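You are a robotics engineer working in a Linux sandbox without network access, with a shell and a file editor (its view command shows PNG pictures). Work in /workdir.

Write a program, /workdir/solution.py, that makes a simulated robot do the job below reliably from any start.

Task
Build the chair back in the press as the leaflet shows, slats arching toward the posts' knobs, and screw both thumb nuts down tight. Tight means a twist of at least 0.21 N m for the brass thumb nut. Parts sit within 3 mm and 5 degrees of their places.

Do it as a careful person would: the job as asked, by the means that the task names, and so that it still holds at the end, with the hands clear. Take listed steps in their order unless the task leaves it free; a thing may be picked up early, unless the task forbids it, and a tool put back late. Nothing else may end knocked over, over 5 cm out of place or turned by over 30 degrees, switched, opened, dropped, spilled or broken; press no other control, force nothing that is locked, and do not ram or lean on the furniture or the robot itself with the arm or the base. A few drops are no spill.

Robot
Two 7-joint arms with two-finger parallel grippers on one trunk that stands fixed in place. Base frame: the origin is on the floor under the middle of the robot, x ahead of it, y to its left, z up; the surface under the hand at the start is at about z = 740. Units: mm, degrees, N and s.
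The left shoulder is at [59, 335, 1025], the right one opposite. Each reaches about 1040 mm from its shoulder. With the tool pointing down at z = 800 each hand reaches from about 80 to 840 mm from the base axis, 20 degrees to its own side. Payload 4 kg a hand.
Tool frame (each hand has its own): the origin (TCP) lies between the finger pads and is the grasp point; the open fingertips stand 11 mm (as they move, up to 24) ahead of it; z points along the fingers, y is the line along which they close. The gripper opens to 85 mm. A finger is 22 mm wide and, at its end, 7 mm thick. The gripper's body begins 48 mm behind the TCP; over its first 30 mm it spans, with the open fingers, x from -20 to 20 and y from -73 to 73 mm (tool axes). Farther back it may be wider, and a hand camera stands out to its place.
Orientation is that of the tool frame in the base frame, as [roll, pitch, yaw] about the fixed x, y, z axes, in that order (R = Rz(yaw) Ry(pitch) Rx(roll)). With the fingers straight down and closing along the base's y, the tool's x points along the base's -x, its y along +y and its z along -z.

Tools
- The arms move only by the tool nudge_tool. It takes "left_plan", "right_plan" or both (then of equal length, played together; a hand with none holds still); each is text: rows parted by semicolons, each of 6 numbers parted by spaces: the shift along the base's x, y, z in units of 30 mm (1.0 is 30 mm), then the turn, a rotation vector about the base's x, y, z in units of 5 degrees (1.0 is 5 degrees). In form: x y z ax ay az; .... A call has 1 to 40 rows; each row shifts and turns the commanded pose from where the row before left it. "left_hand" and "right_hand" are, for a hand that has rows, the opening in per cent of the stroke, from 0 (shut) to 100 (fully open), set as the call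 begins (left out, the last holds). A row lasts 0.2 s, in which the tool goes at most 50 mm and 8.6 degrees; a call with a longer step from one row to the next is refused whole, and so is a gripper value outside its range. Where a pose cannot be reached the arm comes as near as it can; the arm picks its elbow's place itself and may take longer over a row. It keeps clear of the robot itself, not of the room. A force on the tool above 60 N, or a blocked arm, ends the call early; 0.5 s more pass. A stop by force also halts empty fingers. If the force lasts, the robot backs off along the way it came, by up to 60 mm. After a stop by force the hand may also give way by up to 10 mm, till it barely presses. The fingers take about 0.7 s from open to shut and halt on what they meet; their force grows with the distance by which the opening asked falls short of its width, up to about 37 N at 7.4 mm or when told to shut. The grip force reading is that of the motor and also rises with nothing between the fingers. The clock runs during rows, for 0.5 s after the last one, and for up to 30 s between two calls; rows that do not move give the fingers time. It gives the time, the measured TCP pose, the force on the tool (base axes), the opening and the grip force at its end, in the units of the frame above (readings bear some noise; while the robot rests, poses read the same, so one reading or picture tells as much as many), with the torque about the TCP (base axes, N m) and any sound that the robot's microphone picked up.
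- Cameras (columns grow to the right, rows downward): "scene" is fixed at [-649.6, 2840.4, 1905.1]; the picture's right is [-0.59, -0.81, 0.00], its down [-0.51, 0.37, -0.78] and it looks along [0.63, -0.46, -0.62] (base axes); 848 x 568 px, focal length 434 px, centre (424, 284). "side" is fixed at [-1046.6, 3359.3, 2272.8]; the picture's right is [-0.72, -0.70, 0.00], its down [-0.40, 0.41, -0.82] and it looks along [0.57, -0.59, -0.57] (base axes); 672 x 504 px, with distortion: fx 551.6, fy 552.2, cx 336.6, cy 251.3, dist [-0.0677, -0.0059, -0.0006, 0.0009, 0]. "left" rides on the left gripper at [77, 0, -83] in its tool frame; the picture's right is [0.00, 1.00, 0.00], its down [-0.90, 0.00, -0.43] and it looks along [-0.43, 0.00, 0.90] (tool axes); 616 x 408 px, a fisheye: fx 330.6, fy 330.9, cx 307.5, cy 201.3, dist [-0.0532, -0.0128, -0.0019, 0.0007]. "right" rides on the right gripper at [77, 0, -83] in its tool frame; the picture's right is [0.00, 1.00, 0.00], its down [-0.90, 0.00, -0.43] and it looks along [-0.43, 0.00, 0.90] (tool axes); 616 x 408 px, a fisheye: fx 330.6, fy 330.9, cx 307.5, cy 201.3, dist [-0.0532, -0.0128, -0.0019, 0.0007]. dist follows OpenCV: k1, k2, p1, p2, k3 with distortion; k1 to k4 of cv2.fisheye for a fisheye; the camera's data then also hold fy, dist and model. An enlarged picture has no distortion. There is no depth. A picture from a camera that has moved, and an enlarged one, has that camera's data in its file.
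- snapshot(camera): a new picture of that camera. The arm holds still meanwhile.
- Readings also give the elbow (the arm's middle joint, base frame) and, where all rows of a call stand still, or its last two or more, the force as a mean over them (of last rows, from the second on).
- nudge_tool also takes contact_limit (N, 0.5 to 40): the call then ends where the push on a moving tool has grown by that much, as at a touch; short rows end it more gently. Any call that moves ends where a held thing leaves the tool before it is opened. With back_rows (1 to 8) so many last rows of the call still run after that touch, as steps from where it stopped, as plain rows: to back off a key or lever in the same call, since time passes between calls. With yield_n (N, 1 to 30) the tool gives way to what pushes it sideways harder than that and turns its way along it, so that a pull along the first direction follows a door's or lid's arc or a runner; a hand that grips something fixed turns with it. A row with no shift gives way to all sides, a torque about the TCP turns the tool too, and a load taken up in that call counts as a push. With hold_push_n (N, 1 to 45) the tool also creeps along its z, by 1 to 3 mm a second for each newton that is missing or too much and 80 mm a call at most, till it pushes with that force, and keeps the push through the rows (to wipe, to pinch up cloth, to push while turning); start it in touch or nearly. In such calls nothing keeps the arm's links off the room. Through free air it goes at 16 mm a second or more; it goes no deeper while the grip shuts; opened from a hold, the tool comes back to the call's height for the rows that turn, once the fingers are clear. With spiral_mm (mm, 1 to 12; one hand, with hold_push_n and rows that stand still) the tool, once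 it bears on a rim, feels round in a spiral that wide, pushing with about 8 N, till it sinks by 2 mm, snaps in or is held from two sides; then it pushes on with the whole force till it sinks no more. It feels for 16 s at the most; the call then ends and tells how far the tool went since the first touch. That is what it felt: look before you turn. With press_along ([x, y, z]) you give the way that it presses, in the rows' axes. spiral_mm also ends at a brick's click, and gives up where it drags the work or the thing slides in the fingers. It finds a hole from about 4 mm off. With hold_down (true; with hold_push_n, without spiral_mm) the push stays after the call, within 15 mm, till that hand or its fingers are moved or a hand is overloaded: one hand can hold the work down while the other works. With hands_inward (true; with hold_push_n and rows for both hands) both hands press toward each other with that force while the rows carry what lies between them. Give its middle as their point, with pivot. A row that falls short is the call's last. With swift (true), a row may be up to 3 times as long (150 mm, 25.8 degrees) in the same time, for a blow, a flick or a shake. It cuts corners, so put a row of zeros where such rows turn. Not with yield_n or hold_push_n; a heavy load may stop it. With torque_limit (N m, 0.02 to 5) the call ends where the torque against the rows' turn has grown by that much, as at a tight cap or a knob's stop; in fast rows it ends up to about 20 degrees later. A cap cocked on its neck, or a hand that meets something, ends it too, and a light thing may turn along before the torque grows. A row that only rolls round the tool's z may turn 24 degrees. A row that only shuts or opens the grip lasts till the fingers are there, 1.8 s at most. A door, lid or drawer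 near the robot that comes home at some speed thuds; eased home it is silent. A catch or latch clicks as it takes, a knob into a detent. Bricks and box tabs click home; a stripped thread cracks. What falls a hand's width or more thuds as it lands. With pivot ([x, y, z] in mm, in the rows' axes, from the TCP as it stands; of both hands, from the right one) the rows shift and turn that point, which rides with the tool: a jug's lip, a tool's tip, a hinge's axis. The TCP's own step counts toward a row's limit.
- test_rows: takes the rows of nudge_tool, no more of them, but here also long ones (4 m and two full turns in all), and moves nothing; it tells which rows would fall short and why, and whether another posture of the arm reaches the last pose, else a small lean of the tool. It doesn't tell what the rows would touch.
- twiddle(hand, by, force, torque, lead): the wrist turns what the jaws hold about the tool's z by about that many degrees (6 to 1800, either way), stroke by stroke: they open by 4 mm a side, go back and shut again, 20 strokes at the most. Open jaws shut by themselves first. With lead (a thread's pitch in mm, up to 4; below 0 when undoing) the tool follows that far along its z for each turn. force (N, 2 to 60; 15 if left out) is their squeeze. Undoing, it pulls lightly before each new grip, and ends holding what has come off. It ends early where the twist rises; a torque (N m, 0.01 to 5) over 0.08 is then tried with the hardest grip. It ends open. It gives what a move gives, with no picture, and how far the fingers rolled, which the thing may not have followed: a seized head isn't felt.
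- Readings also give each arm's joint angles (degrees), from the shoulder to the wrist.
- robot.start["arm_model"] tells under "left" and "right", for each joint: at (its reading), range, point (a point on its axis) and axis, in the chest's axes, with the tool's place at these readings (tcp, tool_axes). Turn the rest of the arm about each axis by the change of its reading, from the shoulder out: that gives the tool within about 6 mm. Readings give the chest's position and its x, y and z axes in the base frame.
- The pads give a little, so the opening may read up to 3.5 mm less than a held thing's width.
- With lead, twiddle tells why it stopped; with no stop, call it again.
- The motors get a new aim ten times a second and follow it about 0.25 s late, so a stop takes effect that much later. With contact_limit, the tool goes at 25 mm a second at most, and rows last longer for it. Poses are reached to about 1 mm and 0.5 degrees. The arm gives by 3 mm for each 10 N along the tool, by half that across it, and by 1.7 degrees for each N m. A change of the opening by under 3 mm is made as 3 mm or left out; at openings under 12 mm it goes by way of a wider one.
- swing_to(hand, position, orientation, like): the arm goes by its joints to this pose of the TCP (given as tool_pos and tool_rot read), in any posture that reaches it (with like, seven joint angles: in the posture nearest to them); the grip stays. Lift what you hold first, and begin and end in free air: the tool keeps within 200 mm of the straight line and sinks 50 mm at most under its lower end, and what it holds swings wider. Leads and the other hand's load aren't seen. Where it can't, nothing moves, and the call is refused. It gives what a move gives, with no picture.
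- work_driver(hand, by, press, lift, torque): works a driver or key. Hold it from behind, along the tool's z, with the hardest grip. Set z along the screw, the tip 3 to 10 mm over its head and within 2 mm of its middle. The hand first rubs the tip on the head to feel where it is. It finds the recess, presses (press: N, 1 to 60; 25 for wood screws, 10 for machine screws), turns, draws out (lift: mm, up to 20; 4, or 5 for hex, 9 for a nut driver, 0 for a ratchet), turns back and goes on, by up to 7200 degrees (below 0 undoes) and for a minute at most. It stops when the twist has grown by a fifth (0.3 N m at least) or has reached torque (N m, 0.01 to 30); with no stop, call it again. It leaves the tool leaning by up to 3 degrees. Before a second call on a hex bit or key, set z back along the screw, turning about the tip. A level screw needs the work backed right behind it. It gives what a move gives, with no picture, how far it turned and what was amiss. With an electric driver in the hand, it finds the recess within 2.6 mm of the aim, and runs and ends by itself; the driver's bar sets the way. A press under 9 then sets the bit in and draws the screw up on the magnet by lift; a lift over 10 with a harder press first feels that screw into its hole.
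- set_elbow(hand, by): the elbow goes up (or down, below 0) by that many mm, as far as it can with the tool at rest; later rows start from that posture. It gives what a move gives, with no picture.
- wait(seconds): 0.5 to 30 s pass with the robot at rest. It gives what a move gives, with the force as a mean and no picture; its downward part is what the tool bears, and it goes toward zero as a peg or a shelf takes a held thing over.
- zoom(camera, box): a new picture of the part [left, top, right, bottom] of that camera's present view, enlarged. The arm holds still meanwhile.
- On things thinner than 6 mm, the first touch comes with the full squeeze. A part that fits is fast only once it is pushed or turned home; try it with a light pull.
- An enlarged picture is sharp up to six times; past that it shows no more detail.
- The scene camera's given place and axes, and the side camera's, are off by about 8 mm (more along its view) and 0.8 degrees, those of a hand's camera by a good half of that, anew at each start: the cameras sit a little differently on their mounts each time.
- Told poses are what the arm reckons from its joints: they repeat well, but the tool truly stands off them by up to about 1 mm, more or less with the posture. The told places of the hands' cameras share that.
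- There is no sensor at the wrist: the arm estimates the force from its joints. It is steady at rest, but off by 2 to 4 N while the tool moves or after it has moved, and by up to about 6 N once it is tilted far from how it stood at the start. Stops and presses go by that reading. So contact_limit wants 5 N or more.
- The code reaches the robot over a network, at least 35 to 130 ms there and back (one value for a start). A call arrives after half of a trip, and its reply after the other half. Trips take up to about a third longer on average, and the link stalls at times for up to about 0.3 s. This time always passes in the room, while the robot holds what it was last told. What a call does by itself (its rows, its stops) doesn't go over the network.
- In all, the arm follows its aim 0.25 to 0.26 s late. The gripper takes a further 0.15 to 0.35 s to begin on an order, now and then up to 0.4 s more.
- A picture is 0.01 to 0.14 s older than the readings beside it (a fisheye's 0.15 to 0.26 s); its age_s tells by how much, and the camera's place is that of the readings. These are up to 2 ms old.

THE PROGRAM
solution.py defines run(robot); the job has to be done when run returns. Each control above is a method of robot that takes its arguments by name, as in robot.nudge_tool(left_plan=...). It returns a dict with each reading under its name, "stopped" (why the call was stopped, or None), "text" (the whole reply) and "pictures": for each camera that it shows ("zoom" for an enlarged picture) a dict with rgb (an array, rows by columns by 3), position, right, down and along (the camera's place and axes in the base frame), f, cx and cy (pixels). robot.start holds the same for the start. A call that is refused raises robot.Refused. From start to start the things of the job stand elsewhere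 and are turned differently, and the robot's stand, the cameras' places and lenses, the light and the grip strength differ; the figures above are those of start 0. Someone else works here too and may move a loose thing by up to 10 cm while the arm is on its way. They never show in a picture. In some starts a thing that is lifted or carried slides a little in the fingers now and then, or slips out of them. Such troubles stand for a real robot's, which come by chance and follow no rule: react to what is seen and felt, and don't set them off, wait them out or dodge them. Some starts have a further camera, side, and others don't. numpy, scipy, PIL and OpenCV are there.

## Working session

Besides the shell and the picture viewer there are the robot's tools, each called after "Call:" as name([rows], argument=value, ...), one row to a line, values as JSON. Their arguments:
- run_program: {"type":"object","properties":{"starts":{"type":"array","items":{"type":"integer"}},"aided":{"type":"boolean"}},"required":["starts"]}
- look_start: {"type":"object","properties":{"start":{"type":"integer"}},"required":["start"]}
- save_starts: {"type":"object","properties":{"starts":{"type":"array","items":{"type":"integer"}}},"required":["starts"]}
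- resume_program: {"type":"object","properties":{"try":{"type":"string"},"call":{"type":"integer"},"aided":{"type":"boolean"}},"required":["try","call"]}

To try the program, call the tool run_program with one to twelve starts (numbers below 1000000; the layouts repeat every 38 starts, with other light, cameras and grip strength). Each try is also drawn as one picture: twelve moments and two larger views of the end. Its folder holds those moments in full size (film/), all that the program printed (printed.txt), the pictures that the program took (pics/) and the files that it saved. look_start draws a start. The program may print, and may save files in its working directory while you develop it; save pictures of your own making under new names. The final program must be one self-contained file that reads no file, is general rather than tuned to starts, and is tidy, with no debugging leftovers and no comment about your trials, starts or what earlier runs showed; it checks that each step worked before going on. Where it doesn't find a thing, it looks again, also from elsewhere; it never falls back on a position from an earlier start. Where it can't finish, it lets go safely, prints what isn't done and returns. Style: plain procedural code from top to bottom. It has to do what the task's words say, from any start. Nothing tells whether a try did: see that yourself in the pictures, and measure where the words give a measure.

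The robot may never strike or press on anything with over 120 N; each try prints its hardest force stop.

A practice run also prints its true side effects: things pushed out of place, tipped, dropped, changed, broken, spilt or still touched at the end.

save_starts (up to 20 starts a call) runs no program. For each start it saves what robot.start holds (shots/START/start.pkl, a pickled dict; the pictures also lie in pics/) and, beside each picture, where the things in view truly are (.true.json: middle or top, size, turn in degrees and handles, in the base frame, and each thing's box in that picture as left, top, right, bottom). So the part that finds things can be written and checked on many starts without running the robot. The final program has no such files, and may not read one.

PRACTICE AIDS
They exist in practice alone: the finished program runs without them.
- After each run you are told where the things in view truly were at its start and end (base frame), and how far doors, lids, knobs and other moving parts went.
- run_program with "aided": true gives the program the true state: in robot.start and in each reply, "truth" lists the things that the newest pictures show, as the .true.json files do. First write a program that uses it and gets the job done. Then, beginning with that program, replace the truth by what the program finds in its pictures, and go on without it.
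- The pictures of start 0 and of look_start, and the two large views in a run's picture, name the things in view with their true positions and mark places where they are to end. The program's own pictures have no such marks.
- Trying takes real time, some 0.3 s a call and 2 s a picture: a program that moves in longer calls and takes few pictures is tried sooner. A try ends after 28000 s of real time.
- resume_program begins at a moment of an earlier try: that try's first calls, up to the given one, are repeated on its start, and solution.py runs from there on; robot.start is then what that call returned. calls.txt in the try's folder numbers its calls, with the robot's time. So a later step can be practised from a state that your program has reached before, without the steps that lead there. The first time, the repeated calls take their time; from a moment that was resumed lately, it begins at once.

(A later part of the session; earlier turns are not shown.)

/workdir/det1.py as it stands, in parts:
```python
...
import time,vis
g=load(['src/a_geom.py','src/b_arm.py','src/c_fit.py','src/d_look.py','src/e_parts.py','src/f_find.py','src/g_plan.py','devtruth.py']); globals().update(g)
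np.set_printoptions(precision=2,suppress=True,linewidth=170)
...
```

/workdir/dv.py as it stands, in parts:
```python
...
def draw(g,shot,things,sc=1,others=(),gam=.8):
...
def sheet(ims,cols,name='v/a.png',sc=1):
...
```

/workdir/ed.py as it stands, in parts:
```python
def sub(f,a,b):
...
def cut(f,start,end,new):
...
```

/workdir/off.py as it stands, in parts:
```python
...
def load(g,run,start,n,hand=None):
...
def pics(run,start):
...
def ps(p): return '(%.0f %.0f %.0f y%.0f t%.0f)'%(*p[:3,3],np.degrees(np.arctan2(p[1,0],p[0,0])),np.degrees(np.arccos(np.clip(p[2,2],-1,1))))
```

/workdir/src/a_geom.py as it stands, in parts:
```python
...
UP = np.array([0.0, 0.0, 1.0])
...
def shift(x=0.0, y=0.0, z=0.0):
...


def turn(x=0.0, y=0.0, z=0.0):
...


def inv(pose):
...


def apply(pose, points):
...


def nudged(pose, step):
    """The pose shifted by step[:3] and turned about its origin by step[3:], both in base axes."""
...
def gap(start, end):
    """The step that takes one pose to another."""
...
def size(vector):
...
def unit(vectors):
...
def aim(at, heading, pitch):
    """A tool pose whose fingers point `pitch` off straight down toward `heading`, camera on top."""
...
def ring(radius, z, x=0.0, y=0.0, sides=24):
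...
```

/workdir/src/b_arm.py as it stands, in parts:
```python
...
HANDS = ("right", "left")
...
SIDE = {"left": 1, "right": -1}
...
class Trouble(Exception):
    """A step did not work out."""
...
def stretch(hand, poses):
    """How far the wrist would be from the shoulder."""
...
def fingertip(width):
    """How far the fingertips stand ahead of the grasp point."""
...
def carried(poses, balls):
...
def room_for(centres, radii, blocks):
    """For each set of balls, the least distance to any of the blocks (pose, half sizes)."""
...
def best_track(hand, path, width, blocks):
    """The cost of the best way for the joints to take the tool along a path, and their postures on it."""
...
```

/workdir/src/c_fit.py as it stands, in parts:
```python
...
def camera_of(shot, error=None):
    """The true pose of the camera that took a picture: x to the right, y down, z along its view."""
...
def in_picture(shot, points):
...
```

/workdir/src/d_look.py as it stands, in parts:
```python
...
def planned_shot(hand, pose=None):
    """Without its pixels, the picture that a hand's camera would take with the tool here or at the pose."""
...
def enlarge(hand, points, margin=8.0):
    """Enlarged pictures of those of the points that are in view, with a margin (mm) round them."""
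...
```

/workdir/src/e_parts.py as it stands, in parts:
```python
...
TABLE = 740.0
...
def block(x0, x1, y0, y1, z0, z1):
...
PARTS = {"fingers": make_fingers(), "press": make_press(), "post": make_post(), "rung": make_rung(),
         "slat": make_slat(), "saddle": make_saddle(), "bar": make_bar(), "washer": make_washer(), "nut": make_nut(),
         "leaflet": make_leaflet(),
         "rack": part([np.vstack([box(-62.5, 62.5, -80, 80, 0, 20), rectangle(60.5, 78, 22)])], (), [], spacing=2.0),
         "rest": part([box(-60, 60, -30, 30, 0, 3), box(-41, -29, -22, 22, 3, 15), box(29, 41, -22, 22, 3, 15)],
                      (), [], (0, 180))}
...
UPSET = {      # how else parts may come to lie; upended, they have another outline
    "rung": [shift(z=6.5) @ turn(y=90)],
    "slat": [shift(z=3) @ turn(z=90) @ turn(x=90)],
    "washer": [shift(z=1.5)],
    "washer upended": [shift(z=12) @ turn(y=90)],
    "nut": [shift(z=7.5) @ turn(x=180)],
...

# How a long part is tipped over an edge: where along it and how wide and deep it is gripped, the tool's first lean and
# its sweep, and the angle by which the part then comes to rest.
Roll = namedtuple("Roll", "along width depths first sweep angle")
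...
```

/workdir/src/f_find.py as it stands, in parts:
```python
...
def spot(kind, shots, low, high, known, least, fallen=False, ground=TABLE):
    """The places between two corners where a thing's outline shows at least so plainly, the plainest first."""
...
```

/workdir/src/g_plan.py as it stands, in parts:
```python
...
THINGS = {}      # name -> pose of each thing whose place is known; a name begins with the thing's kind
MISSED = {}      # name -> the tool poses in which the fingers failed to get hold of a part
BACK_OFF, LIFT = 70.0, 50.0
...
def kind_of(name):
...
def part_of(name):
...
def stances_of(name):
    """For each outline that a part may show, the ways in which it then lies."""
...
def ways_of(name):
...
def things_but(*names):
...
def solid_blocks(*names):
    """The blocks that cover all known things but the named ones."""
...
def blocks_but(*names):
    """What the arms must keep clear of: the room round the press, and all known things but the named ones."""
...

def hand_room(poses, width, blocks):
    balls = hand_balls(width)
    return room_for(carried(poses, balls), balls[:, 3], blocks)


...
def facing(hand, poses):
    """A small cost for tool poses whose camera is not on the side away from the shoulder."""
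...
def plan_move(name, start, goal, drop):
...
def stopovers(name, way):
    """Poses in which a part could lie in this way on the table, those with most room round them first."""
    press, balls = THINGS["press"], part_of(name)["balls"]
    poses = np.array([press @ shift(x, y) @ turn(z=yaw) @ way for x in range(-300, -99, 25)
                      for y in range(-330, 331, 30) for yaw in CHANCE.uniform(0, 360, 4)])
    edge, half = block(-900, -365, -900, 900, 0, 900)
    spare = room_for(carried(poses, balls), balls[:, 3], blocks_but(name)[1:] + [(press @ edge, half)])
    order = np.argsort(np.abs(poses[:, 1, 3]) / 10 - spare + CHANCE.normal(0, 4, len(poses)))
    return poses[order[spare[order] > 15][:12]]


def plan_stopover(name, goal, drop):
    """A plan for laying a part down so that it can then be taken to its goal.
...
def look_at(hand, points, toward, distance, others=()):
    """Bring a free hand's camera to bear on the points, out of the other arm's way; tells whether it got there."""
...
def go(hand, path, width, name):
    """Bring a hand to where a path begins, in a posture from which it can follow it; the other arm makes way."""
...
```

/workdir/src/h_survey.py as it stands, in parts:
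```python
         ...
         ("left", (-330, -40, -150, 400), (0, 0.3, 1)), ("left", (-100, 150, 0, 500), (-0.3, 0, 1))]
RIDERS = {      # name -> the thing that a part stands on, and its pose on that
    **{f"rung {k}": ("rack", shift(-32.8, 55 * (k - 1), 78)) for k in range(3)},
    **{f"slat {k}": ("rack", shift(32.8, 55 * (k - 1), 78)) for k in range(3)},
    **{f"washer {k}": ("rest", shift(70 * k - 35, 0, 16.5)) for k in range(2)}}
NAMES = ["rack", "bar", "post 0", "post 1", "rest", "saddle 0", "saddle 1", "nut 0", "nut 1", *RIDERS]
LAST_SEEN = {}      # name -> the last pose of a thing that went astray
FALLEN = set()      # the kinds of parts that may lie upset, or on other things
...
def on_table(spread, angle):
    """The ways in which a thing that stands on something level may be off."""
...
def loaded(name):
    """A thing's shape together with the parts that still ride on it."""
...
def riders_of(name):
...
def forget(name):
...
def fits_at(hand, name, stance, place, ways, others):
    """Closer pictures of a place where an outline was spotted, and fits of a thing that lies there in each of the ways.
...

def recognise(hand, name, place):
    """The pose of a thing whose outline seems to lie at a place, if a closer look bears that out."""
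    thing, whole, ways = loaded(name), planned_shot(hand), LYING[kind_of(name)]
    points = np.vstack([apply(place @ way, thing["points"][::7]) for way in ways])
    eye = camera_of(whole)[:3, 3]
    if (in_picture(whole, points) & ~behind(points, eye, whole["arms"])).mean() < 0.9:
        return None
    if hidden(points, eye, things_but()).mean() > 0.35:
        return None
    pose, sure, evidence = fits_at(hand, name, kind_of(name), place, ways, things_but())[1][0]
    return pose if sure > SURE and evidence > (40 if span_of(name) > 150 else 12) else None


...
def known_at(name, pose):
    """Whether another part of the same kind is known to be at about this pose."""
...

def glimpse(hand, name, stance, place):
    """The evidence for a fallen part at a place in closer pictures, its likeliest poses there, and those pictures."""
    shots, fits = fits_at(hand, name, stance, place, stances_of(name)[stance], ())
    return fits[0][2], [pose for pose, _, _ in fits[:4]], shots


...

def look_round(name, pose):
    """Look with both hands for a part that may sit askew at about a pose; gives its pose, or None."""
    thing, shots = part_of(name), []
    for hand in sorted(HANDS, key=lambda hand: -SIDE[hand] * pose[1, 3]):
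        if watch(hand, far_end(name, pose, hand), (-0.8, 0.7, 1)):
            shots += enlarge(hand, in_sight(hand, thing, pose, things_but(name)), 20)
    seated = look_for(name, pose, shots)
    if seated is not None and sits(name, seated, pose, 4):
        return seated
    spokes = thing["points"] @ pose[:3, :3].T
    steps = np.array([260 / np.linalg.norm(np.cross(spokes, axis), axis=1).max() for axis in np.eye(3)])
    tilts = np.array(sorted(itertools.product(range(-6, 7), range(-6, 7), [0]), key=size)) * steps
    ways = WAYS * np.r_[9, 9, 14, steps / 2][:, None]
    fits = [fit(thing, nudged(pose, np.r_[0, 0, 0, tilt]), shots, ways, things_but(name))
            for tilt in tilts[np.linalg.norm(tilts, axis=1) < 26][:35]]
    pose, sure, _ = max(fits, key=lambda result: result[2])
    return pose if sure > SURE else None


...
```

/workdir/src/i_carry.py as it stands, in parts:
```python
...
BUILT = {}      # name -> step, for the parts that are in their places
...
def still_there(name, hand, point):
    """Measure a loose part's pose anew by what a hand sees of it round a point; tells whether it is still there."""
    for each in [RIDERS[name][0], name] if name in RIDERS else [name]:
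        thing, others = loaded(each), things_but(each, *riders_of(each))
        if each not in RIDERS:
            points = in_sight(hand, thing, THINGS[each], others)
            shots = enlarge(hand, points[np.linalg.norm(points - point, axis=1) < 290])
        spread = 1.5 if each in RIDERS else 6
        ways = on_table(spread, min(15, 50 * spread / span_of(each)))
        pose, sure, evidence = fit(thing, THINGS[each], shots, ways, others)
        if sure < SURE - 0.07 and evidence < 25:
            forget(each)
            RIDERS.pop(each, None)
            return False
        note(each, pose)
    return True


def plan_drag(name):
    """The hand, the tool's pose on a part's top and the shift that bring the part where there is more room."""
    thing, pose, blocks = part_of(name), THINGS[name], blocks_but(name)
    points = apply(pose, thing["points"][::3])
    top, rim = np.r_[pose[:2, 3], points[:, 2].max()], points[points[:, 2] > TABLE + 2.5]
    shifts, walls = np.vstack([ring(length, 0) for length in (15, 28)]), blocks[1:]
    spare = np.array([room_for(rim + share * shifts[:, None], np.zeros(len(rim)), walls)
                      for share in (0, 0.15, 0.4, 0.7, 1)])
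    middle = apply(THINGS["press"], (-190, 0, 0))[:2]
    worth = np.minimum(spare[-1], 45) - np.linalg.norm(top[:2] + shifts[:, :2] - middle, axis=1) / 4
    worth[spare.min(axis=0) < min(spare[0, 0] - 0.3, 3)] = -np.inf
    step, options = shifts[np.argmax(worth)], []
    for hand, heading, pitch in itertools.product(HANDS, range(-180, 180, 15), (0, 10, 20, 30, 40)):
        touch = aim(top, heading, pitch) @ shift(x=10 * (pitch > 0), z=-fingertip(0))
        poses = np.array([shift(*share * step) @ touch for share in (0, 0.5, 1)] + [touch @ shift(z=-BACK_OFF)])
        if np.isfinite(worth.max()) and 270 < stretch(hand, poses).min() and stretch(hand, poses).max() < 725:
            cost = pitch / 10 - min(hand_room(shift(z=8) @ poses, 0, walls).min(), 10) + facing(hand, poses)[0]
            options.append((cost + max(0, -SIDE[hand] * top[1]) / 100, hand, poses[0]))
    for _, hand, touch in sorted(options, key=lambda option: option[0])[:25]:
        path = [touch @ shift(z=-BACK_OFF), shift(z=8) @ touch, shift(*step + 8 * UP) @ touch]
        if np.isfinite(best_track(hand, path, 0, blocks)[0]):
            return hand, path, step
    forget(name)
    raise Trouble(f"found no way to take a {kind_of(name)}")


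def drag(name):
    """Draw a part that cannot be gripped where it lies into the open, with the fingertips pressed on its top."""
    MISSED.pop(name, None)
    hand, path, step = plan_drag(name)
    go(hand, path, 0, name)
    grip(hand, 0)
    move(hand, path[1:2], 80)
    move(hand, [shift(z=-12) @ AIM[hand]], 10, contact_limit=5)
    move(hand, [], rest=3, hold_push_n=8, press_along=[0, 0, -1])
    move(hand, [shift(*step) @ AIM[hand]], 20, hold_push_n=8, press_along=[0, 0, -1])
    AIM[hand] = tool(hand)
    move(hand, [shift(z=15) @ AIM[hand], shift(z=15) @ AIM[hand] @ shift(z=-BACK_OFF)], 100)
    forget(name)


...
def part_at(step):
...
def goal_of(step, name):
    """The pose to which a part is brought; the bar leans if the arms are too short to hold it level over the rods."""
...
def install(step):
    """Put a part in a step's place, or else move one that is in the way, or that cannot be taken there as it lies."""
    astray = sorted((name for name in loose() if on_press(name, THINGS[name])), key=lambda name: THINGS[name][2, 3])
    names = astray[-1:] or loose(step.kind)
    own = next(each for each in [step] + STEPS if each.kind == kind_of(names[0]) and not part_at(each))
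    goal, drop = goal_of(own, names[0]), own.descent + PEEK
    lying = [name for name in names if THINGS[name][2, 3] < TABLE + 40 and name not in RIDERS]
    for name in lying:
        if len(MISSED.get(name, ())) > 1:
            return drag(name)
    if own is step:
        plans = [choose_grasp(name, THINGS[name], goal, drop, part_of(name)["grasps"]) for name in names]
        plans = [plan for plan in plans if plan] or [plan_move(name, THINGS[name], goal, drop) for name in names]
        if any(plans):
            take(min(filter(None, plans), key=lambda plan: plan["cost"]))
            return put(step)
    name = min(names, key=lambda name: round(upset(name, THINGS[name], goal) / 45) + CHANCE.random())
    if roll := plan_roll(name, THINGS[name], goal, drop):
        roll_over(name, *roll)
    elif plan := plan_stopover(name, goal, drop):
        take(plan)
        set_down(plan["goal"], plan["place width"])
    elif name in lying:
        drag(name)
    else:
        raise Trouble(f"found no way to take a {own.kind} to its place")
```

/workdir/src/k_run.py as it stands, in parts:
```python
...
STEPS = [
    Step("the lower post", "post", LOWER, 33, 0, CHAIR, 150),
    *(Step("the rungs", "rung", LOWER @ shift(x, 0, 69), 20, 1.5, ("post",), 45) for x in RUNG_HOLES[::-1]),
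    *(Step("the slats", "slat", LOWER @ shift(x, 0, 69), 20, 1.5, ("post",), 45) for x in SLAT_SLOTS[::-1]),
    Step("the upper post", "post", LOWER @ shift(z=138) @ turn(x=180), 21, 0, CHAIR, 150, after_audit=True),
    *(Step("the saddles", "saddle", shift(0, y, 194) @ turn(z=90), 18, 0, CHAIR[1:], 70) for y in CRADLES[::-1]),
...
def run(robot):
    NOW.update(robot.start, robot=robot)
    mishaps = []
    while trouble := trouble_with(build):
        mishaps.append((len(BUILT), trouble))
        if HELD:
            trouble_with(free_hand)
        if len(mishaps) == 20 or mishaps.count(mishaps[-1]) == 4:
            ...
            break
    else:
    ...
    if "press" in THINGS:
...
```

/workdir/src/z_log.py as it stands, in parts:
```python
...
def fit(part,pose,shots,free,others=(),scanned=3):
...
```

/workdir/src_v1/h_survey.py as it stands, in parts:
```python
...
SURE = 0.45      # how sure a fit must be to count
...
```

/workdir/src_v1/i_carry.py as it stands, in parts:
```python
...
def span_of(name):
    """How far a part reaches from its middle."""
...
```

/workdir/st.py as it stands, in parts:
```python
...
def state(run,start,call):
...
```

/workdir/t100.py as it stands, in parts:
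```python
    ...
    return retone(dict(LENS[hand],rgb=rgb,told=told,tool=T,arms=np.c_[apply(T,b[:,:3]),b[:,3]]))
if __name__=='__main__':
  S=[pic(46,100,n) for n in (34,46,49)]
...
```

View /workdir/v/a.png

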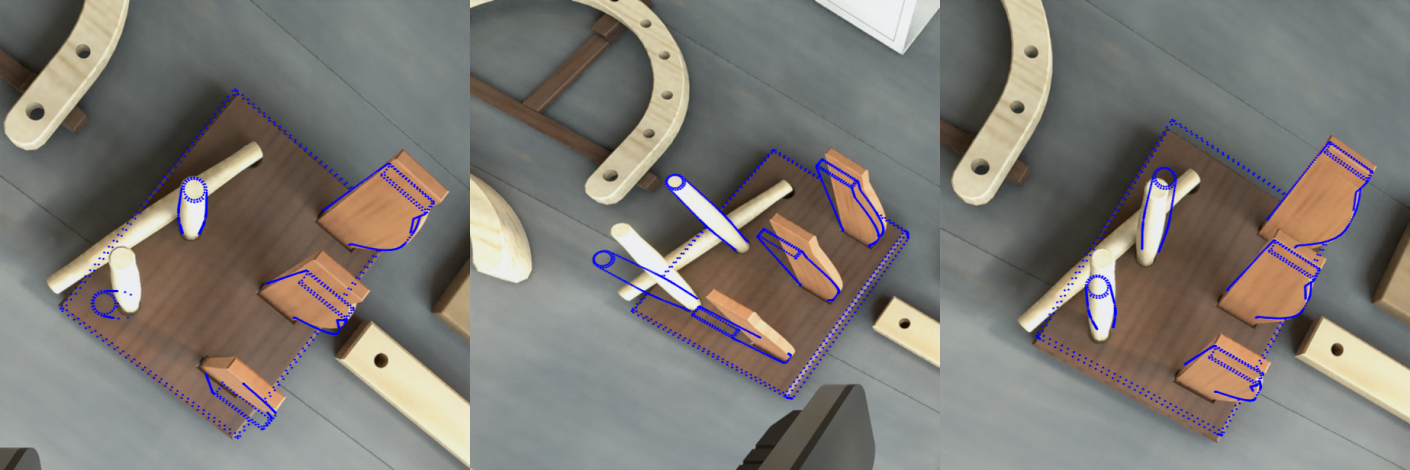

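```bash
cd /workdir && cat ed.py; python3 - <<'E'
from ed import *
H='src/h_survey.py'
sub(H,'''def recognise(hand, name, place):''','''def fit_shaken(pose, shots, free, others):
    """Fit the bare rack, and note how each part leans in its hole: a knock may have set them aslant."""
    def riding(rack, *left_out):
        return [(part_of(name), rack @ RIDERS[name][1]) for name in riders_of("rack") if name not in left_out]

    pose, sure, evidence = fit(PARTS["rack"], pose, shots, free, others + riding(pose))
    for name in riders_of("rack") if sure > SURE else ():
        upright = pose @ shift(*SEATS[name][1][:3, 3])
        tips = np.array([np.r_[np.cross(np.radians(spin), 65 * UP), spin] for spin in 3.5 * np.eye(3)[:2]])
        fits = [fit(part_of(name), nudged(upright, lean[:2] @ tips), shots, np.vstack([tips, on_table(1, 1)]),
                    others + riding(pose, name), scanned=2) for lean in [0 * UP, *ring(1.7, 0, sides=7)]]
        RIDERS[name] = "rack", inv(pose) @ max(fits, key=lambda result: result[2])[0]
    return pose, sure, evidence


def recognise(hand, name, place):''')
sub(H,'''    pose, sure, evidence = fits_at(hand, name, kind_of(name), place, ways, things_but())[1][0]
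''','''    shots, ((pose, sure, evidence), *_) = fits_at(hand, name, kind_of(name), place, ways, things_but())
    if name == "rack" and name in LAST_SEEN and sure < SURE:
        pose = min(place @ np.array(ways), key=lambda each: size(gap(each, LAST_SEEN[name])[3:]))
        pose, sure, evidence = fit_shaken(pose, shots, on_table(6, 8), things_but())
''')
sub(H,'''RIDERS = {      # name -> the thing that a part stands on, and its pose on that
''','''SEATS = {      # name -> the thing that a part stands on at first, and its pose on that
''')
sub(H,'''NAMES = ["rack"''','''RIDERS = dict(SEATS)      # the same for the parts that stand there now
NAMES = ["rack"''')
cut(H,'def glimpse(','def look_round(','''def ways_in_view(shot, place):
    """The way from a place to a camera; and shifts and turns along the place's length, across it and along that way."""
    ray = unit(camera_of(shot)[:3, 3] - place[:3, 3])
    along = unit(place[:3, 0] - (place[:3, 0] @ ray) * ray)
    axes = np.array([along, np.cross(ray, along), ray])
    return ray, np.c_[axes, np.zeros((3, 3))], np.c_[np.zeros((3, 3)), axes]


def glimpse(hand, name, stance, place):
    """The evidence for a fallen part at a place in closer pictures, its likeliest poses there, and those pictures.

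    Where a small part doesn't seem to lie flat, it is also tried as leaning on something."""
    thing, ways = part_of(name), stances_of(name)[stance]
    shots, fits = fits_at(hand, name, stance, place, ways, ())
    if shots and stance == kind_of(name) and span_of(name) < 150 and fits[0][1] < SURE + 0.15:
        ray, shifts, turns = ways_in_view(shots[0], place)
        free = [7 * shifts[0], 9 * shifts[1], 5 * turns[2], 12 * shifts[2], 12 * turns[0], 8 * turns[1]]
        for way, (roll, pitch) in itertools.product(ways, LEANS):
            middle = place @ shift(z=way[2, 3])
            pose = middle @ turn(x=roll, y=pitch) @ inv(middle) @ place @ way
            rise = place[2, 3] + (3 if roll or pitch else 20) - apply(pose, thing["points"])[:, 2].min()
            fits.append(fit(thing, shift(*rise * ray / ray[2]) @ pose, shots, free))
    fits.sort(key=lambda result: -result[2] - 0.25 * abs(result[2]) * lies_flat(name, result[0]))
    return fits[0][2], [pose for pose, _, _ in fits[:4]], shots


def lies_flat(name, pose):
    """Whether a pose is one of those in which a part rests on the bare table."""
    return any(size(pose[2] - way[2] - (0, 0, 0, TABLE)) < 1e-3 for way in ways_of(name))


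def examine(hand, name, place, poses, shots):
    """Look at a glimpsed part from another side, which tells how high and how tilted it lies; its pose, or None."""
    thing, (ray, shifts, turns) = part_of(name), ways_in_view(shots[0], place)
    points = np.vstack([apply(shift(*rise * ray) @ pose, thing["points"][::15]) for pose in poses for rise in (0, 30)])
    sides = place[:3, :3] @ ring(1, 1, sides=8).T
    for side in sorted(sides.T, key=lambda side: unit(side) @ ray + abs(side @ place[:3, 0]) / 4 + side[0] / 5):
        if look_at(hand, points, side, 280) and unit(camera_of(planned_shot(hand))[:3, 3] - place[:3, 3]) @ ray < 0.87:
            break
    shots, results, tilt = shots + enlarge(hand, points), [], min(25, 1500 / span_of(name))
    for first in poses:
        pose = fit(thing, shift(*8 * ray) @ first, shots, [24 * shifts[2], tilt * turns[1], 25 * turns[0]])[0]
        fine = np.vstack([4 * shifts[:2], tilt / 4 * turns[1:], 2 * shifts[2], 6 * turns[0]])
        pose, sure, evidence = fit(thing, pose, shots, fine, things_but())
        points = apply(pose, thing["points"])
        possible = (points[:, 2].min() > TABLE - 7 and not known_at(name, pose)
                    and room_for(points[None], np.zeros(len(points)), solid_blocks()) > -5)
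        flat = lies_flat(name, first) and pose[2, 3] < first[2, 3] + 4
        plain = sure > SURE and evidence > (60 if span_of(name) > 60 else 33)
        results.append((evidence * (1.15 if flat else 1), plain and possible, first if flat else pose))
    _, good, pose = max(results, key=lambda result: result[0])
    return pose if good else None


''')
sub('src/e_parts.py','''
# How a long part is tipped''','''LEANS = (0, 0), (30, 0), (-30, 0), (60, 0), (-60, 0), (0, 25), (0, -25)      # its tilts when it rests on other things

# How a long part is tipped''')
sub('src/i_carry.py','''        pose, sure, evidence = fit(thing, THINGS[each], shots, ways, others)
''','''        pose, sure, evidence = fit(thing, THINGS[each], shots, ways, others)
        if each == "rack" and sure < SURE - 0.07 and FALLEN:
            pose, sure, evidence = fit_shaken(THINGS[each], shots, ways, others)
''')
E
cat > t148.py <<'E'
from off import *
import time
g=state(53,148,129); globals().update(g)
for m,step in zip(('rung 0','rung 1','rung 2','slat 0'),STEPS[1:5]): RIDERS.pop(m); THINGS[m]=THINGS['press']@step.place; BUILT[m]=step
RIDERS.pop('slat 2'); forget('slat 2')
P=pics(52,148); true=np.array([615,-154,754.]); cnt=0
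for i,(n,k) in enumerate(P):
    if k!='zoom' and n>260:
        s=load(g,52,148,n)
        if not in_picture(s,true[None])[0]: continue
        pl=list(itertools.islice(spot('slat',[s],true[:2]-(200,280),true[:2]+(200,280),things_but(),0.4,True,TABLE),3))
        near=[p for p in pl if size((p[:3,3]-true)[:2])<35]
        if not near: print(n,'not spotted',len(pl)); continue
        zs=[load(g,52,148,m,k) for m,k2 in itertools.takewhile(lambda e:e[1]=='zoom',P[i+1:i+7])]
        zs=[z for z in zs if in_picture(z,true+[[0,60,0],[0,-60,0]]).all() and size(z['told'][:3,3]-s['told'][:3,3])<1]
        if not zs: print(n,'no zoom'); continue
        g['enlarge']=lambda *a:zs[:1]; t=time.time()
        ev,poses,_=glimpse(k,'slat 2','slat',near[0])
        print(n,ps(near[0]),'ev %.0f'%ev,[ps(p)+str(p[2,:2].round(2)) for p in poses[:2]],'%.1fs'%(time.time()-t))
        cnt+=1
        if cnt>9: break
E
python3 t148.py | cut -c1-200
```

```text
def sub(f,a,b):
    f='/workdir/src/'+f if not f.startswith('/') else f
    s=open(f).read(); assert s.count(a)==1,(f,a,s.count(a)); open(f,'w').write(s.replace(a,b))
def cut(f,start,end,new):
    f='/workdir/src/'+f if not f.startswith('/') else f
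    s=open(f).read(); i=s.index(start); j=s.index(end,i+1) if end else len(s); open(f,'w').write(s[:i]+new+s[j:])
269 (610 -154 740 y-90 t0) ev -16 ['(612 -153 743 y-1 t90)[0. 1.]'] 0.1s
281 (610 -164 740 y-90 t0) ev 13 ['(612 -166 743 y-1 t90)[0. 1.]'] 0.0s
295 (608 -156 740 y-90 t0) ev 44 ['(610 -156 743 y-1 t90)[0. 1.]'] 0.0s
313 (618 -159 740 y90 t0) ev -35 ['(618 -158 743 y-178 t90)[0. 1.]'] 0.1s
330 not spotted 3
349 (608 -156 740 y-93 t0) ev 25 ['(610 -156 743 y-2 t90)[0. 1.]'] 0.0s
372 no zoom
394 no zoom
417 (620 -152 740 y90 t0) ev -33 ['(618 -154 743 y-179 t90)[0. 1.]'] 0.1s
432 not spotted 3
454 (612 -154 740 y-90 t0) ev -8 ['(606 -151 743 y4 t90)[0. 1.]'] 0.0s
465 (608 -144 740 y-93 t0) ev 31 ['(607 -150 743 y-1 t90)[0. 1.]'] 0.0s
479 (612 -154 740 y-90 t0) ev -7 ['(615 -154 743 y-1 t90)[0. 1.]'] 0.0s
498 no zoom
564 not spotted 3
580 (608 -149 740 y-93 t0) ev 38 ['(609 -153 743 y-1 t90)[0. 1.]'] 0.0sTraceback (most recent call last):
  File "<stdin>", line 3, in <module>
  File "/workdir/ed.py", line 3, in sub
    s=open(f).read(); assert s.count(a)==1,(f,a,s.count(a)); open(f,'w').write(s.replace(a,b))
      ~~~~^^^
FileNotFoundError: [Errno 2] No such file or directory: '/workdir/src/src/h_survey.py'
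```

```bash
cd /workdir && cat > ed.py <<'E'
def path(f): return f if f.startswith('/') else '/workdir/src/'+f.replace('src/','')
def sub(f,a,b):
    f=path(f); s=open(f).read(); assert s.count(a)==1,(f,a,s.count(a)); open(f,'w').write(s.replace(a,b))
def cut(f,start,end,new):
    f=path(f); s=open(f).read(); i=s.index(start); j=s.index(end,i+1) if end else len(s); open(f,'w').write(s[:i]+new+s[j:])
E
cat > e1.py <<'E'
from ed import *
H='src/h_survey.py'
sub(H,'''def recognise(hand, name, place):''','''def fit_shaken(pose, shots, free, others):
    """Fit the bare rack, and note how each part leans in its hole: a knock may have set them aslant."""
    def riding(rack, *left_out):
        return [(part_of(name), rack @ RIDERS[name][1]) for name in riders_of("rack") if name not in left_out]

    pose, sure, evidence = fit(PARTS["rack"], pose, shots, free, others + riding(pose))
    tips = np.array([np.r_[np.cross(np.radians(spin), 65 * UP), spin] for spin in 3.5 * np.eye(3)[:2]])
    for name in riders_of("rack") if sure > SURE else ():
        starts = [nudged(pose @ SEATS[name][1], lean[:2] @ tips) for lean in [0 * UP, *ring(1.7, 0, sides=7)]]
        fits = [fit(part_of(name), start, shots, [*tips, *on_table(1, 1)], others + riding(pose, name), scanned=2)
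                for start in starts]
        RIDERS[name] = "rack", inv(pose) @ max(fits, key=lambda result: result[2])[0]
    return pose, sure, evidence


def recognise(hand, name, place):''')
sub(H,'''    pose, sure, evidence = fits_at(hand, name, kind_of(name), place, ways, things_but())[1][0]
''','''    shots, ((pose, sure, evidence), *_) = fits_at(hand, name, kind_of(name), place, ways, things_but())
    if name == "rack" and name in LAST_SEEN and sure < SURE:
        pose = min(place @ np.array(ways), key=lambda each: size(gap(each, LAST_SEEN[name])[3:]))
        pose, sure, evidence = fit_shaken(pose, shots, on_table(6, 8), things_but())
''')
sub(H,'''RIDERS = {      # name -> the thing that a part stands on, and its pose on that
''','''SEATS = {      # name -> the thing that a part stands on at first, and its pose on that
''')
sub(H,'''NAMES = ["rack"''','''RIDERS = dict(SEATS)      # the same for the parts that stand there now
NAMES = ["rack"''')
cut(H,'def glimpse(','def look_round(','''def ways_in_view(shot, place):
    """The way from a place to a camera; and shifts and turns along the place's length, across it and along that way."""
    ray = unit(camera_of(shot)[:3, 3] - place[:3, 3])
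    along = unit(place[:3, 0] - (place[:3, 0] @ ray) * ray)
    axes = np.array([along, np.cross(ray, along), ray])
    return ray, np.c_[axes, np.zeros((3, 3))], np.c_[np.zeros((3, 3)), axes]


def lies_flat(name, pose):
    """Whether a pose is one of those in which a part rests on the bare table."""
    return any(size(pose[2] - way[2] - (0, 0, 0, TABLE)) < 1e-3 for way in ways_of(name))


def glimpse(hand, name, stance, place):
    """The evidence for a fallen part at a place in closer pictures, its likeliest poses there, and those pictures.

    Where a small part doesn't seem to lie flat, it is also tried as leaning on something."""
    thing, ways = part_of(name), stances_of(name)[stance]
    shots, fits = fits_at(hand, name, stance, place, ways, ())
    if shots and stance == kind_of(name) and span_of(name) < 150 and fits[0][1] < SURE + 0.15:
        ray, shifts, turns = ways_in_view(shots[0], place)
        free = [7 * shifts[0], 9 * shifts[1], 5 * turns[2], 12 * shifts[2], 12 * turns[0], 8 * turns[1]]
        for way, (roll, pitch) in itertools.product(ways, LEANS):
            pose = place @ shift(z=way[2, 3]) @ turn(x=roll, y=pitch) @ shift(z=-way[2, 3]) @ way
            rise = place[2, 3] + (3 if roll or pitch else 20) - apply(pose, thing["points"])[:, 2].min()
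            fits.append(fit(thing, shift(*rise * ray / ray[2]) @ pose, shots, free))
    fits.sort(key=lambda result: -result[2] - 10 * lies_flat(name, result[0]))
    return fits[0][2], [pose for pose, _, _ in fits[:4]], shots


def examine(hand, name, place, poses, shots):
    """Look at a glimpsed part from another side, which tells how high and how tilted it lies; its pose, or None."""
    thing, (ray, shifts, turns) = part_of(name), ways_in_view(shots[0], place)
    points = np.vstack([apply(shift(*rise * ray) @ pose, thing["points"][::15]) for pose in poses for rise in (0, 30)])
    sides = place[:3, :3] @ ring(1, 1, sides=8).T
    for side in sorted(sides.T, key=lambda side: unit(side) @ ray + abs(side @ place[:3, 0]) / 4 + side[0] / 5):
        if look_at(hand, points, side, 280) and unit(camera_of(planned_shot(hand))[:3, 3] - place[:3, 3]) @ ray < 0.87:
            break
    shots, results, tilt = shots + enlarge(hand, points), [], min(25, 1500 / span_of(name))
    for first in poses:
        rise = 15 * lies_flat(name, first)
        pose = fit(thing, shift(*rise * ray) @ first, shots, [20 * shifts[2], tilt * turns[1], 25 * turns[0]])[0]
        fine = np.vstack([4 * shifts[:2], tilt / 4 * turns[1:], 2 * shifts[2], 6 * turns[0]])
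        pose, sure, evidence = fit(thing, pose, shots, fine, things_but())
        points = apply(pose, thing["points"])
        possible = (points[:, 2].min() > TABLE - 7 and not known_at(name, pose)
                    and room_for(points[None], np.zeros(len(points)), solid_blocks()) > -5)
        flat = rise and pose[2, 3] < first[2, 3] + 4
        plain = sure > SURE and evidence > (60 if span_of(name) > 60 else 33)
        results.append((evidence * (1.15 if flat else 1), plain and possible, first if flat else pose))
    _, good, pose = max(results, key=lambda result: result[0])
    return pose if good else None


''')
sub('src/e_parts.py','''
# How a long part is tipped''','''LEANS = (0, 0), (30, 0), (-30, 0), (60, 0), (-60, 0), (0, 25), (0, -25)      # its tilts when it rests on other things

# How a long part is tipped''')
sub('src/i_carry.py','''        pose, sure, evidence = fit(thing, THINGS[each], shots, ways, others)
''','''        pose, sure, evidence = fit(thing, THINGS[each], shots, ways, others)
        if each == "rack" and sure < SURE - 0.07 and FALLEN:
            pose, sure, evidence = fit_shaken(THINGS[each], shots, ways, others)
''')
E
python3 e1.py && python3 t148.py | cut -c1-200
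cat > t149b.py <<'E'
from off import *
import time
g=state(53,149,87); globals().update(g)
RIDERS.pop('rung 2')
ims=[]
for m in (605,628,720):
    z=load(g,52,149,m,'left'); t=time.time(); r=fit_shaken(shift(609,397,740)@turn(z=-89),[z],on_table(6,8),[])
    print(ps(r[0]),r[1:],fit(loaded('rack'),r[0],[z],on_table(6,8),[])[1:],[ps(r[0]@RIDERS[n][1]) for n in riders_of('rack')],time.time()-t)
    ims.append(cv2.resize(draw(g,z,[(loaded('rack'),r[0])]),(400,400),interpolation=cv2.INTER_AREA))
sheet(ims,3)
E
python3 t149b.py
```

```text
269 (610 -154 740 y-90 t0) ev 92 ['(609 -153 760 y1 t93)[-0.6  0.8]', '(610 -154 761 y-1 t91)[-0.  1.]'] 0.4s
281 (610 -164 740 y-90 t0) ev 73 ['(609 -151 756 y-1 t90)[-0.6  0.8]', '(612 -166 743 y-1 t90)[0. 1.]'] 0.3s
295 (608 -156 740 y-90 t0) ev 94 ['(609 -152 760 y1 t93)[-0.6  0.8]', '(610 -156 743 y-1 t90)[0. 1.]'] 0.3s
313 (618 -159 740 y90 t0) ev 69 ['(607 -150 751 y-179 t88)[0.9 0.5]', '(612 -154 754 y-179 t87)[0.5 0.9]'] 0.3s
330 not spotted 3
349 (608 -156 740 y-93 t0) ev 84 ['(612 -152 761 y1 t93)[-0.6  0.8]', '(613 -153 760 y-1 t92)[0. 1.]'] 0.3s
372 no zoom
394 no zoom
417 (620 -152 740 y90 t0) ev 26 ['(616 -154 754 y-180 t90)[0.6 0.8]', '(606 -150 751 y-178 t89)[0.8 0.5]'] 0.3s
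432 not spotted 3
454 (612 -154 740 y-90 t0) ev 69 ['(608 -157 762 y-0 t92)[-0.6  0.8]', '(606 -151 743 y4 t90)[0. 1.]'] 0.3s
465 (608 -144 740 y-93 t0) ev 97 ['(610 -155 760 y0 t92)[-0.6  0.8]', '(611 -156 765 y-0 t90)[-0.1  1. ]'] 0.3s
479 (612 -154 740 y-90 t0) ev 93 ['(609 -154 759 y0 t92)[-0.6  0.8]', '(609 -154 758 y0 t89)[0.9 0.5]'] 0.3s
498 no zoom
564 not spotted 3
580 (608 -149 740 y-93 t0) ev 89 ['(610 -153 762 y-1 t90)[-0.6  0.8]', '(610 -153 760 y-1 t89)[-0.1  1. ]'] 0.3s
(606 396 740 y-92 t0) (0.6598204885728574, 51.89435459494457) (0.7875610539455219, 399.34331224676936) ['(560 432 818 y-92 t8)', '(607 428 818 y-92 t0)', '(555 365 818 y-92 t5)', '(610 363 818 y-92 t5)', '(663 362 818 y-92 t2)'] 0.7207353115081787
(606 395 740 y-92 t0) (0.5969192840518701, 45.89004514166935) (0.7149283384630728, 427.17585226923643) ['(561 431 818 y-92 t8)', '(607 428 818 y-92 t0)', '(556 364 818 y-92 t5)', '(611 362 818 y-92 t5)', '(664 360 818 y-92 t4)'] 0.7188310623168945
(606 395 740 y-92 t0) (0.58849775939335, 45.27515685488239) (0.7960569119221202, 421.1085960216924) ['(560 432 818 y-92 t8)', '(607 428 818 y-92 t0)', '(555 364 818 y-92 t5)', '(610 362 818 y-92 t5)', '(664 360 818 y-92 t4)'] 0.6867926120758057
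```

```bash
cd /workdir && cat > e2.py <<'E'
from ed import *
C='i_carry.py'
cut(C,'def plan_drag(','    go(hand, path, 0, name)','''def end_of(name):
    """The way from a part's middle to one of its ends."""
    extent = np.ptp(part_of(name)["points"], axis=0)
    return THINGS[name][:3, np.argmax(extent)] * extent.max() / 2


def drag_steps(name, goal, drop):
    """Free shifts of a part over the table: first those after which it can be taken, then those toward the open."""
    pose, points = THINGS[name], apply(THINGS[name], part_of(name)["points"][::3])
    rim, along = points[points[:, 2] > TABLE + 2.5], unit(end_of(name) * (1, 1, 0) + (0.01, 0, 0))
    lengths = np.repeat([15, 28, 50, 90, 140, 200, 260, 320], 26)
    steps = np.vstack([ring(1, 0), along, -along] * 8) * lengths[:, None]
    spare = np.array([room_for(rim + share * steps[:, None], np.zeros(len(rim)), bounds_for(name))
                      for share in np.linspace(0, 1, 14)])
    remote = np.linalg.norm(pose[:2, 3] + steps[:, :2] - apply(THINGS["press"], (-190, 0, 0))[:2], axis=1)
    order = [k for k in np.argsort(remote / 4 + lengths / 6 - np.minimum(spare[-1], 45))
             if spare[:, k].min() > min(spare[0, 0], 3) - 0.3 - lengths[k] / 100]
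    plans = {k: plan_move(name, shift(*steps[k]) @ pose, goal, drop)
             for length in set(lengths) for k in [k for k in order if lengths[k] == length][:3]}
    handy = sorted((k for k in plans if plans[k]), key=lambda k: plans[k]["cost"] + lengths[k] / 50)
    return steps[handy[:4] + order[:6]]


def plan_drag(name, goal, drop):
    """The hand, the tool's path and the shift for drawing a part away with the fingertips on its top."""
    pose, blocks, end, touches, costs = THINGS[name], blocks_but(name), end_of(name), [], []
    points = apply(pose, part_of(name)["points"])
    for share in (0, 0.6, -0.6) if size(end) > 60 else (0,):
        middle = pose[:3, 3] + share * end
        top = np.r_[middle[:2], points[np.abs((points - middle) @ unit(end)) < 26, 2].max()]
        for heading, pitch in itertools.product(range(-180, 180, 15), range(0, 51, 10)):
            touches.append(aim(top, heading, pitch) @ shift(x=10 * (pitch > 0), z=-fingertip(0)))
            costs.append(pitch / 10 + 5 * abs(share))
    touches = np.array(touches)
    for step in drag_steps(name, goal, drop):
        ways = [touches @ shift(z=-BACK_OFF)] + [shift(*8 * UP + share * step) @ touches for share in (0, 0.3, 0.6, 1)]
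        spare, options = np.min([hand_room(way, 0, blocks[1:]) for way in ways], axis=0), []
        for hand in HANDS:
            reach = np.array([stretch(hand, way) for way in ways])
            cost = costs - np.minimum(spare, 10) + facing(hand, touches) + max(0, -SIDE[hand] * pose[1, 3]) / 100
            fits = (spare > 0) & (reach.min(axis=0) > 270) & (reach.max(axis=0) < 725)
            options += [(cost[k], hand, k) for k in np.flatnonzero(fits)]
        for _, hand, k in sorted(options)[:15]:
            path = [ways[0][k], ways[1][k], ways[-1][k]]
            if np.isfinite(best_track(hand, path, 0, blocks)[0]):
                return hand, path, step
    forget(name)
    raise Trouble(f"found no way to take a {kind_of(name)}")


def drag(name, goal, drop):
    """Draw a part that cannot be gripped where it lies into the open, with the fingertips pressed on its top."""
    MISSED.pop(name, None)
    hand, path, step = plan_drag(name, goal, drop)
''')
sub(C,'''100)
    forget(name)


def close_on''','''100)
    THINGS[name] = shift(*step) @ THINGS[name]
    forget(name)


def close_on''')
sub(C,'return drag(name)','return drag(name, goal, drop)')
sub(C,'        drag(name)\n','        drag(name, goal, drop)\n')
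G='g_plan.py'
sub(G,'''    edge, half = block(-900, -365, -900, 900, 0, 900)
    spare = room_for(carried(poses, balls), balls[:, 3], blocks_but(name)[1:] + [(press @ edge, half)])
''','''    spare = room_for(carried(poses, balls), balls[:, 3], bounds_for(name))
''')
sub(G,'''def hand_room(''','''def bounds_for(name):
    """What a part on the table must keep clear of: the things round it and the table's front edge."""
    edge, half = block(-900, -365, -900, 900, 0, 900)
    return blocks_but(name)[1:] + [(THINGS["press"] @ edge, half)]


def hand_room(''')
sub('k_run.py','''        mishaps.append((len(BUILT), trouble))
''','''        print(f"Setback with {len(BUILT)} of {len(STEPS)} parts in place: {trouble}.")
        mishaps.append((len(BUILT), trouble))
''')
E
python3 e2.py; cat > tdr.py <<'E'
from off import *
import time
def sim(g,name,pose):
    globals().update(g); THINGS[name]=pose; seq=[]
    step=next(s for s in STEPS if not part_at(s))
    class Done(Exception): pass
    def take(plan): g['HELD'].update(plan); seq.append('%s c%.1f'%(plan['hand'],plan['cost']))
    def put(step): seq.append('put'); raise Done
    def set_down(goal,w): seq.append('stop'); THINGS[name]=goal
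    def roll_over(n,h,path,after): seq.append('roll'); THINGS[name]=after
    def drag(n,goal,drop): h,p,s=plan_drag(n,goal,drop); seq.append('drag %s %s %s'%(h,s[:2].round(),ps(p[1]))); THINGS[name]=shift(*s)@THINGS[name]
    g.update(take=take,put=put,set_down=set_down,roll_over=roll_over,drag=drag); t=time.time()
    try:
        for _ in range(8): install(step)
    except Done: pass
    except Trouble as e: seq.append('TROUBLE '+str(e))
    return seq,'%.0fs'%(time.time()-t)
def built(g,names):
    globals().update(g)
    for m,step in zip(names,STEPS[1:]): RIDERS.pop(m,None); THINGS[m]=THINGS['press']@step.place; BUILT[m]=step
if __name__=='__main__':
    g=state(53,141,85); built(g,['rung 0','rung 1','rung 2','slat 0','slat 1']); RIDERS.pop('slat 2')
    print(141,sim(g,'slat 2',shift(650.3,-44,740)@turn(z=90)@UPSET['slat'][0]),ps(THINGS['slat 2']))
    g=state(53,148,129); built(g,['rung 0','rung 1','rung 2','slat 0','slat 1']); RIDERS.pop('slat 2')
    print(148,sim(g,'slat 2',shift(610,-154,758)@turn(y=37)@turn(z=-90)@shift(z=-3)@UPSET['slat'][0]))
    c=sorted(int(f.split('state')[-1][:-4]) for f in glob.glob('runs/051_start130/state*'))[-1]
    for yaw in (0,45,90,135):
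        g=state(51,130,c); globals().update(g); name=[n for n,s in BUILT.items() if s is STEPS[3]][0]; del BUILT[name]
        print(130,yaw,ps(THINGS['leaflet']),sim(g,name,shift(856,82,741)@turn(z=yaw)@UPSET['rung'][0]))
E
python3 tdr.py; grep -n "truly\|rung" runs/050_start130/printed.txt | head -3
```

```text
141 (['drag right [ -0. -15.] (649 -39 780 y105 t170)', 'drag right [ 0. 15.] (649 -54 780 y105 t170)', 'drag right [ -0. -15.] (649 -39 780 y105 t170)', 'drag right [ 0. 15.] (649 -54 780 y105 t170)', 'drag right [ -0. -15.] (649 -39 780 y105 t170)', 'drag right [ 0. 15.] (649 -54 780 y105 t170)', 'drag right [ -0. -15.] (649 -39 780 y105 t170)', 'drag right [ 0. 15.] (649 -54 780 y105 t170)'], '55s') (650 -44 743 y180 t90)
148 (['drag right [20. 20.] (610 -154 800 y120 t180)', 'drag right [ 0. 15.] (630 -134 800 y135 t180)', 'drag right [ 0. 15.] (630 -119 800 y135 t180)', 'drag right [ 0. 15.] (630 -104 800 y135 t180)', 'drag right [ 0. 15.] (630 -89 800 y135 t180)', 'drag right [ 4. 14.] (630 -74 800 y120 t180)', 'drag right [-0. 15.] (634 -60 800 y120 t180)', 'drag right [ 0. 15.] (634 -45 800 y105 t180)'], '52s')
130 0 (728 -163 740 y0 t0) (['drag left [-35.  35.] (850 88 787 y-45 t140)', 'left c6.1', 'put'], '16s')
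130 45 (728 -163 740 y0 t0) (['drag left [-99.  99.] (850 88 787 y-45 t140)', 'left c6.5', 'put'], '11s')
130 90 (728 -163 740 y0 t0) (['drag left [-173.  100.] (854 126 788 y-45 t150)', 'right c8.7', 'put'], '15s')
130 135 (728 -163 740 y0 t0) (['left c5.9', 'put'], '1s')
1:Not done: the rungs, the slats, the upper post, the saddles, the bar, the washers, the thumb nuts, tightening the nuts (found no way to take a rung).
```

```bash
cd /workdir && cat > t141.py <<'E'
from tdr import *
g=state(53,141,85); built(g,['rung 0','rung 1','rung 2','slat 0','slat 1']); globals().update(g); RIDERS.pop('slat 2'); name='slat 2'
pose=THINGS[name]=shift(650.3,-44,740)@turn(z=90)@UPSET['slat'][0]
print({k:ps(v) for k,v in THINGS.items() if k not in BUILT})
pts=apply(pose,part_of(name)['points'][::3]); rim=pts[pts[:,2]>TABLE+2.5]; print(rim.min(0),rim.max(0))
step=STEPS[6]; goal=goal_of(step,name)
for dy in (-380,-350,-320,-290,-260,-230,-200,-140,0,140,200,230,260,290,320):
    p=shift(y=dy)@pose; pl=plan_move(name,p,goal,45); 
    THINGS[name]=p; st=None if pl else plan_stopover(name,goal,45)
    print(dy,room_for((rim+(0,dy,0))[None],np.zeros(len(rim)),bounds_for(name)),pl and (pl['hand'],round(pl['cost'],1),ps(pl['pick'])),st and ('stopover',st['hand'],round(st['cost'],1),ps(st['pick'])))
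E
python3 t141.py
```

```text
{'press': '(703 -40 740 y-0 t0)', 'leaflet': '(840 -197 740 y3 t0)', 'rack': '(614 357 740 y-66 t0)', 'slat 2': '(650 -44 743 y180 t90)', 'bar': '(610 -24 750 y89 t0)', 'post 0': '(552 -76 754 y-92 t180)', 'rest': '(746 -396 740 y-81 t0)', 'washer 0': '(741 -361 756 y-81 t0)', 'washer 1': '(751 -431 756 y-81 t0)', 'saddle 0': '(489 -269 752 y6 t0)', 'saddle 1': '(576 -327 752 y53 t0)', 'nut 0': '(589 -417 748 y-87 t0)', 'nut 1': '(524 -400 748 y-91 t0)'}
[ 625.2 -113.   743. ] [662.8  25.  746. ]
-380 [20.2] None ('stopover', 'right', np.float64(4.5), '(650 -360 767 y90 t180)')
-350 [15.8] None ('stopover', 'right', np.float64(4.8), '(650 -453 768 y90 t160)')
-320 [0.7] None ('stopover', 'right', np.float64(6.0), '(650 -428 768 y-90 t170)')
-290 [0.6] None ('stopover', 'right', np.float64(5.3), '(650 -398 767 y-90 t180)')
-260 [0.6] None ('stopover', 'right', np.float64(4.4), '(650 -368 767 y90 t180)')
-230 [0.6] None ('stopover', 'right', np.float64(6.6), '(650 -338 767 y-90 t180)')
-200 [0.6] None None
-140 [0.6] None None
0 [0.2] None None
140 [-1.6] None None
200 [-2.4] None None
230 [-2.8] None ('stopover', 'left', np.float64(7.1), '(650 254 767 y90 t180)')
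260 [-3.2] None ('stopover', 'left', np.float64(5.1), '(650 277 768 y-90 t160)')
290 [-6.] None None
320 [-6.] None None
```

```bash
cd /workdir && python3 - <<'E'
from ed import *
C='i_carry.py'
cut(C,'    plans = {k: plan_move(name, shift(*steps[k])','def plan_drag(','''    handy = []
    for k in [k for length in set(lengths) for k in [k for k in order if lengths[k] == length][:3]]:
        moved = shift(*steps[k]) @ pose
        lifted = plan_move(name, moved, moved, LIFT)
        if lifted:
            handy.append((lifted["cost"] / 2 + lengths[k] / 50 - 3 * bool(plan_move(name, moved, goal, drop)), k))
    return steps[[k for _, k in sorted(handy)[:4]] + order[:6]]


''')
s=open('tdr.py').read()
s=s.replace("THINGS[name]=shift(*s)@THINGS[name]","THINGS[name]=shift(*s)@THINGS[name]; flat(name)")
s=s.replace("def sim(","def flat(name):\n    p=THINGS[name]\n    if kind_of(name)=='slat' and abs(p[2,0])>0.1: THINGS[name]=shift(p[0,3],p[1,3],740)@turn(z=-90)@UPSET['slat'][0]\ndef sim(")
open('tdr.py','w').write(s)
E
python3 tdr.py
```

```text
141 (['drag right [  -0. -260.] (642 -44 779 y0 t140)', 'right c4.4', 'stop', 'right c7.1', 'put'], '13s') (453 20 743 y-178 t90)
148 (['drag right [  67. -251.] (610 -154 800 y120 t180)', 'drag right [ 8. 13.] (677 -405 778 y30 t180)', 'right c5.4', 'stop', 'left c6.9', 'put'], '23s')
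130 0 (728 -163 740 y0 t0) (['drag left [-35.  35.] (850 88 787 y-45 t140)', 'left c6.1', 'put'], '24s')
130 45 (728 -163 740 y0 t0) (['drag left [-99.  99.] (850 88 787 y-45 t140)', 'left c6.5', 'put'], '20s')
130 90 (728 -163 740 y0 t0) (['drag left [-173.  100.] (854 126 788 y-45 t150)', 'right c8.7', 'put'], '25s')
130 135 (728 -163 740 y0 t0) (['left c5.9', 'put'], '1s')
```

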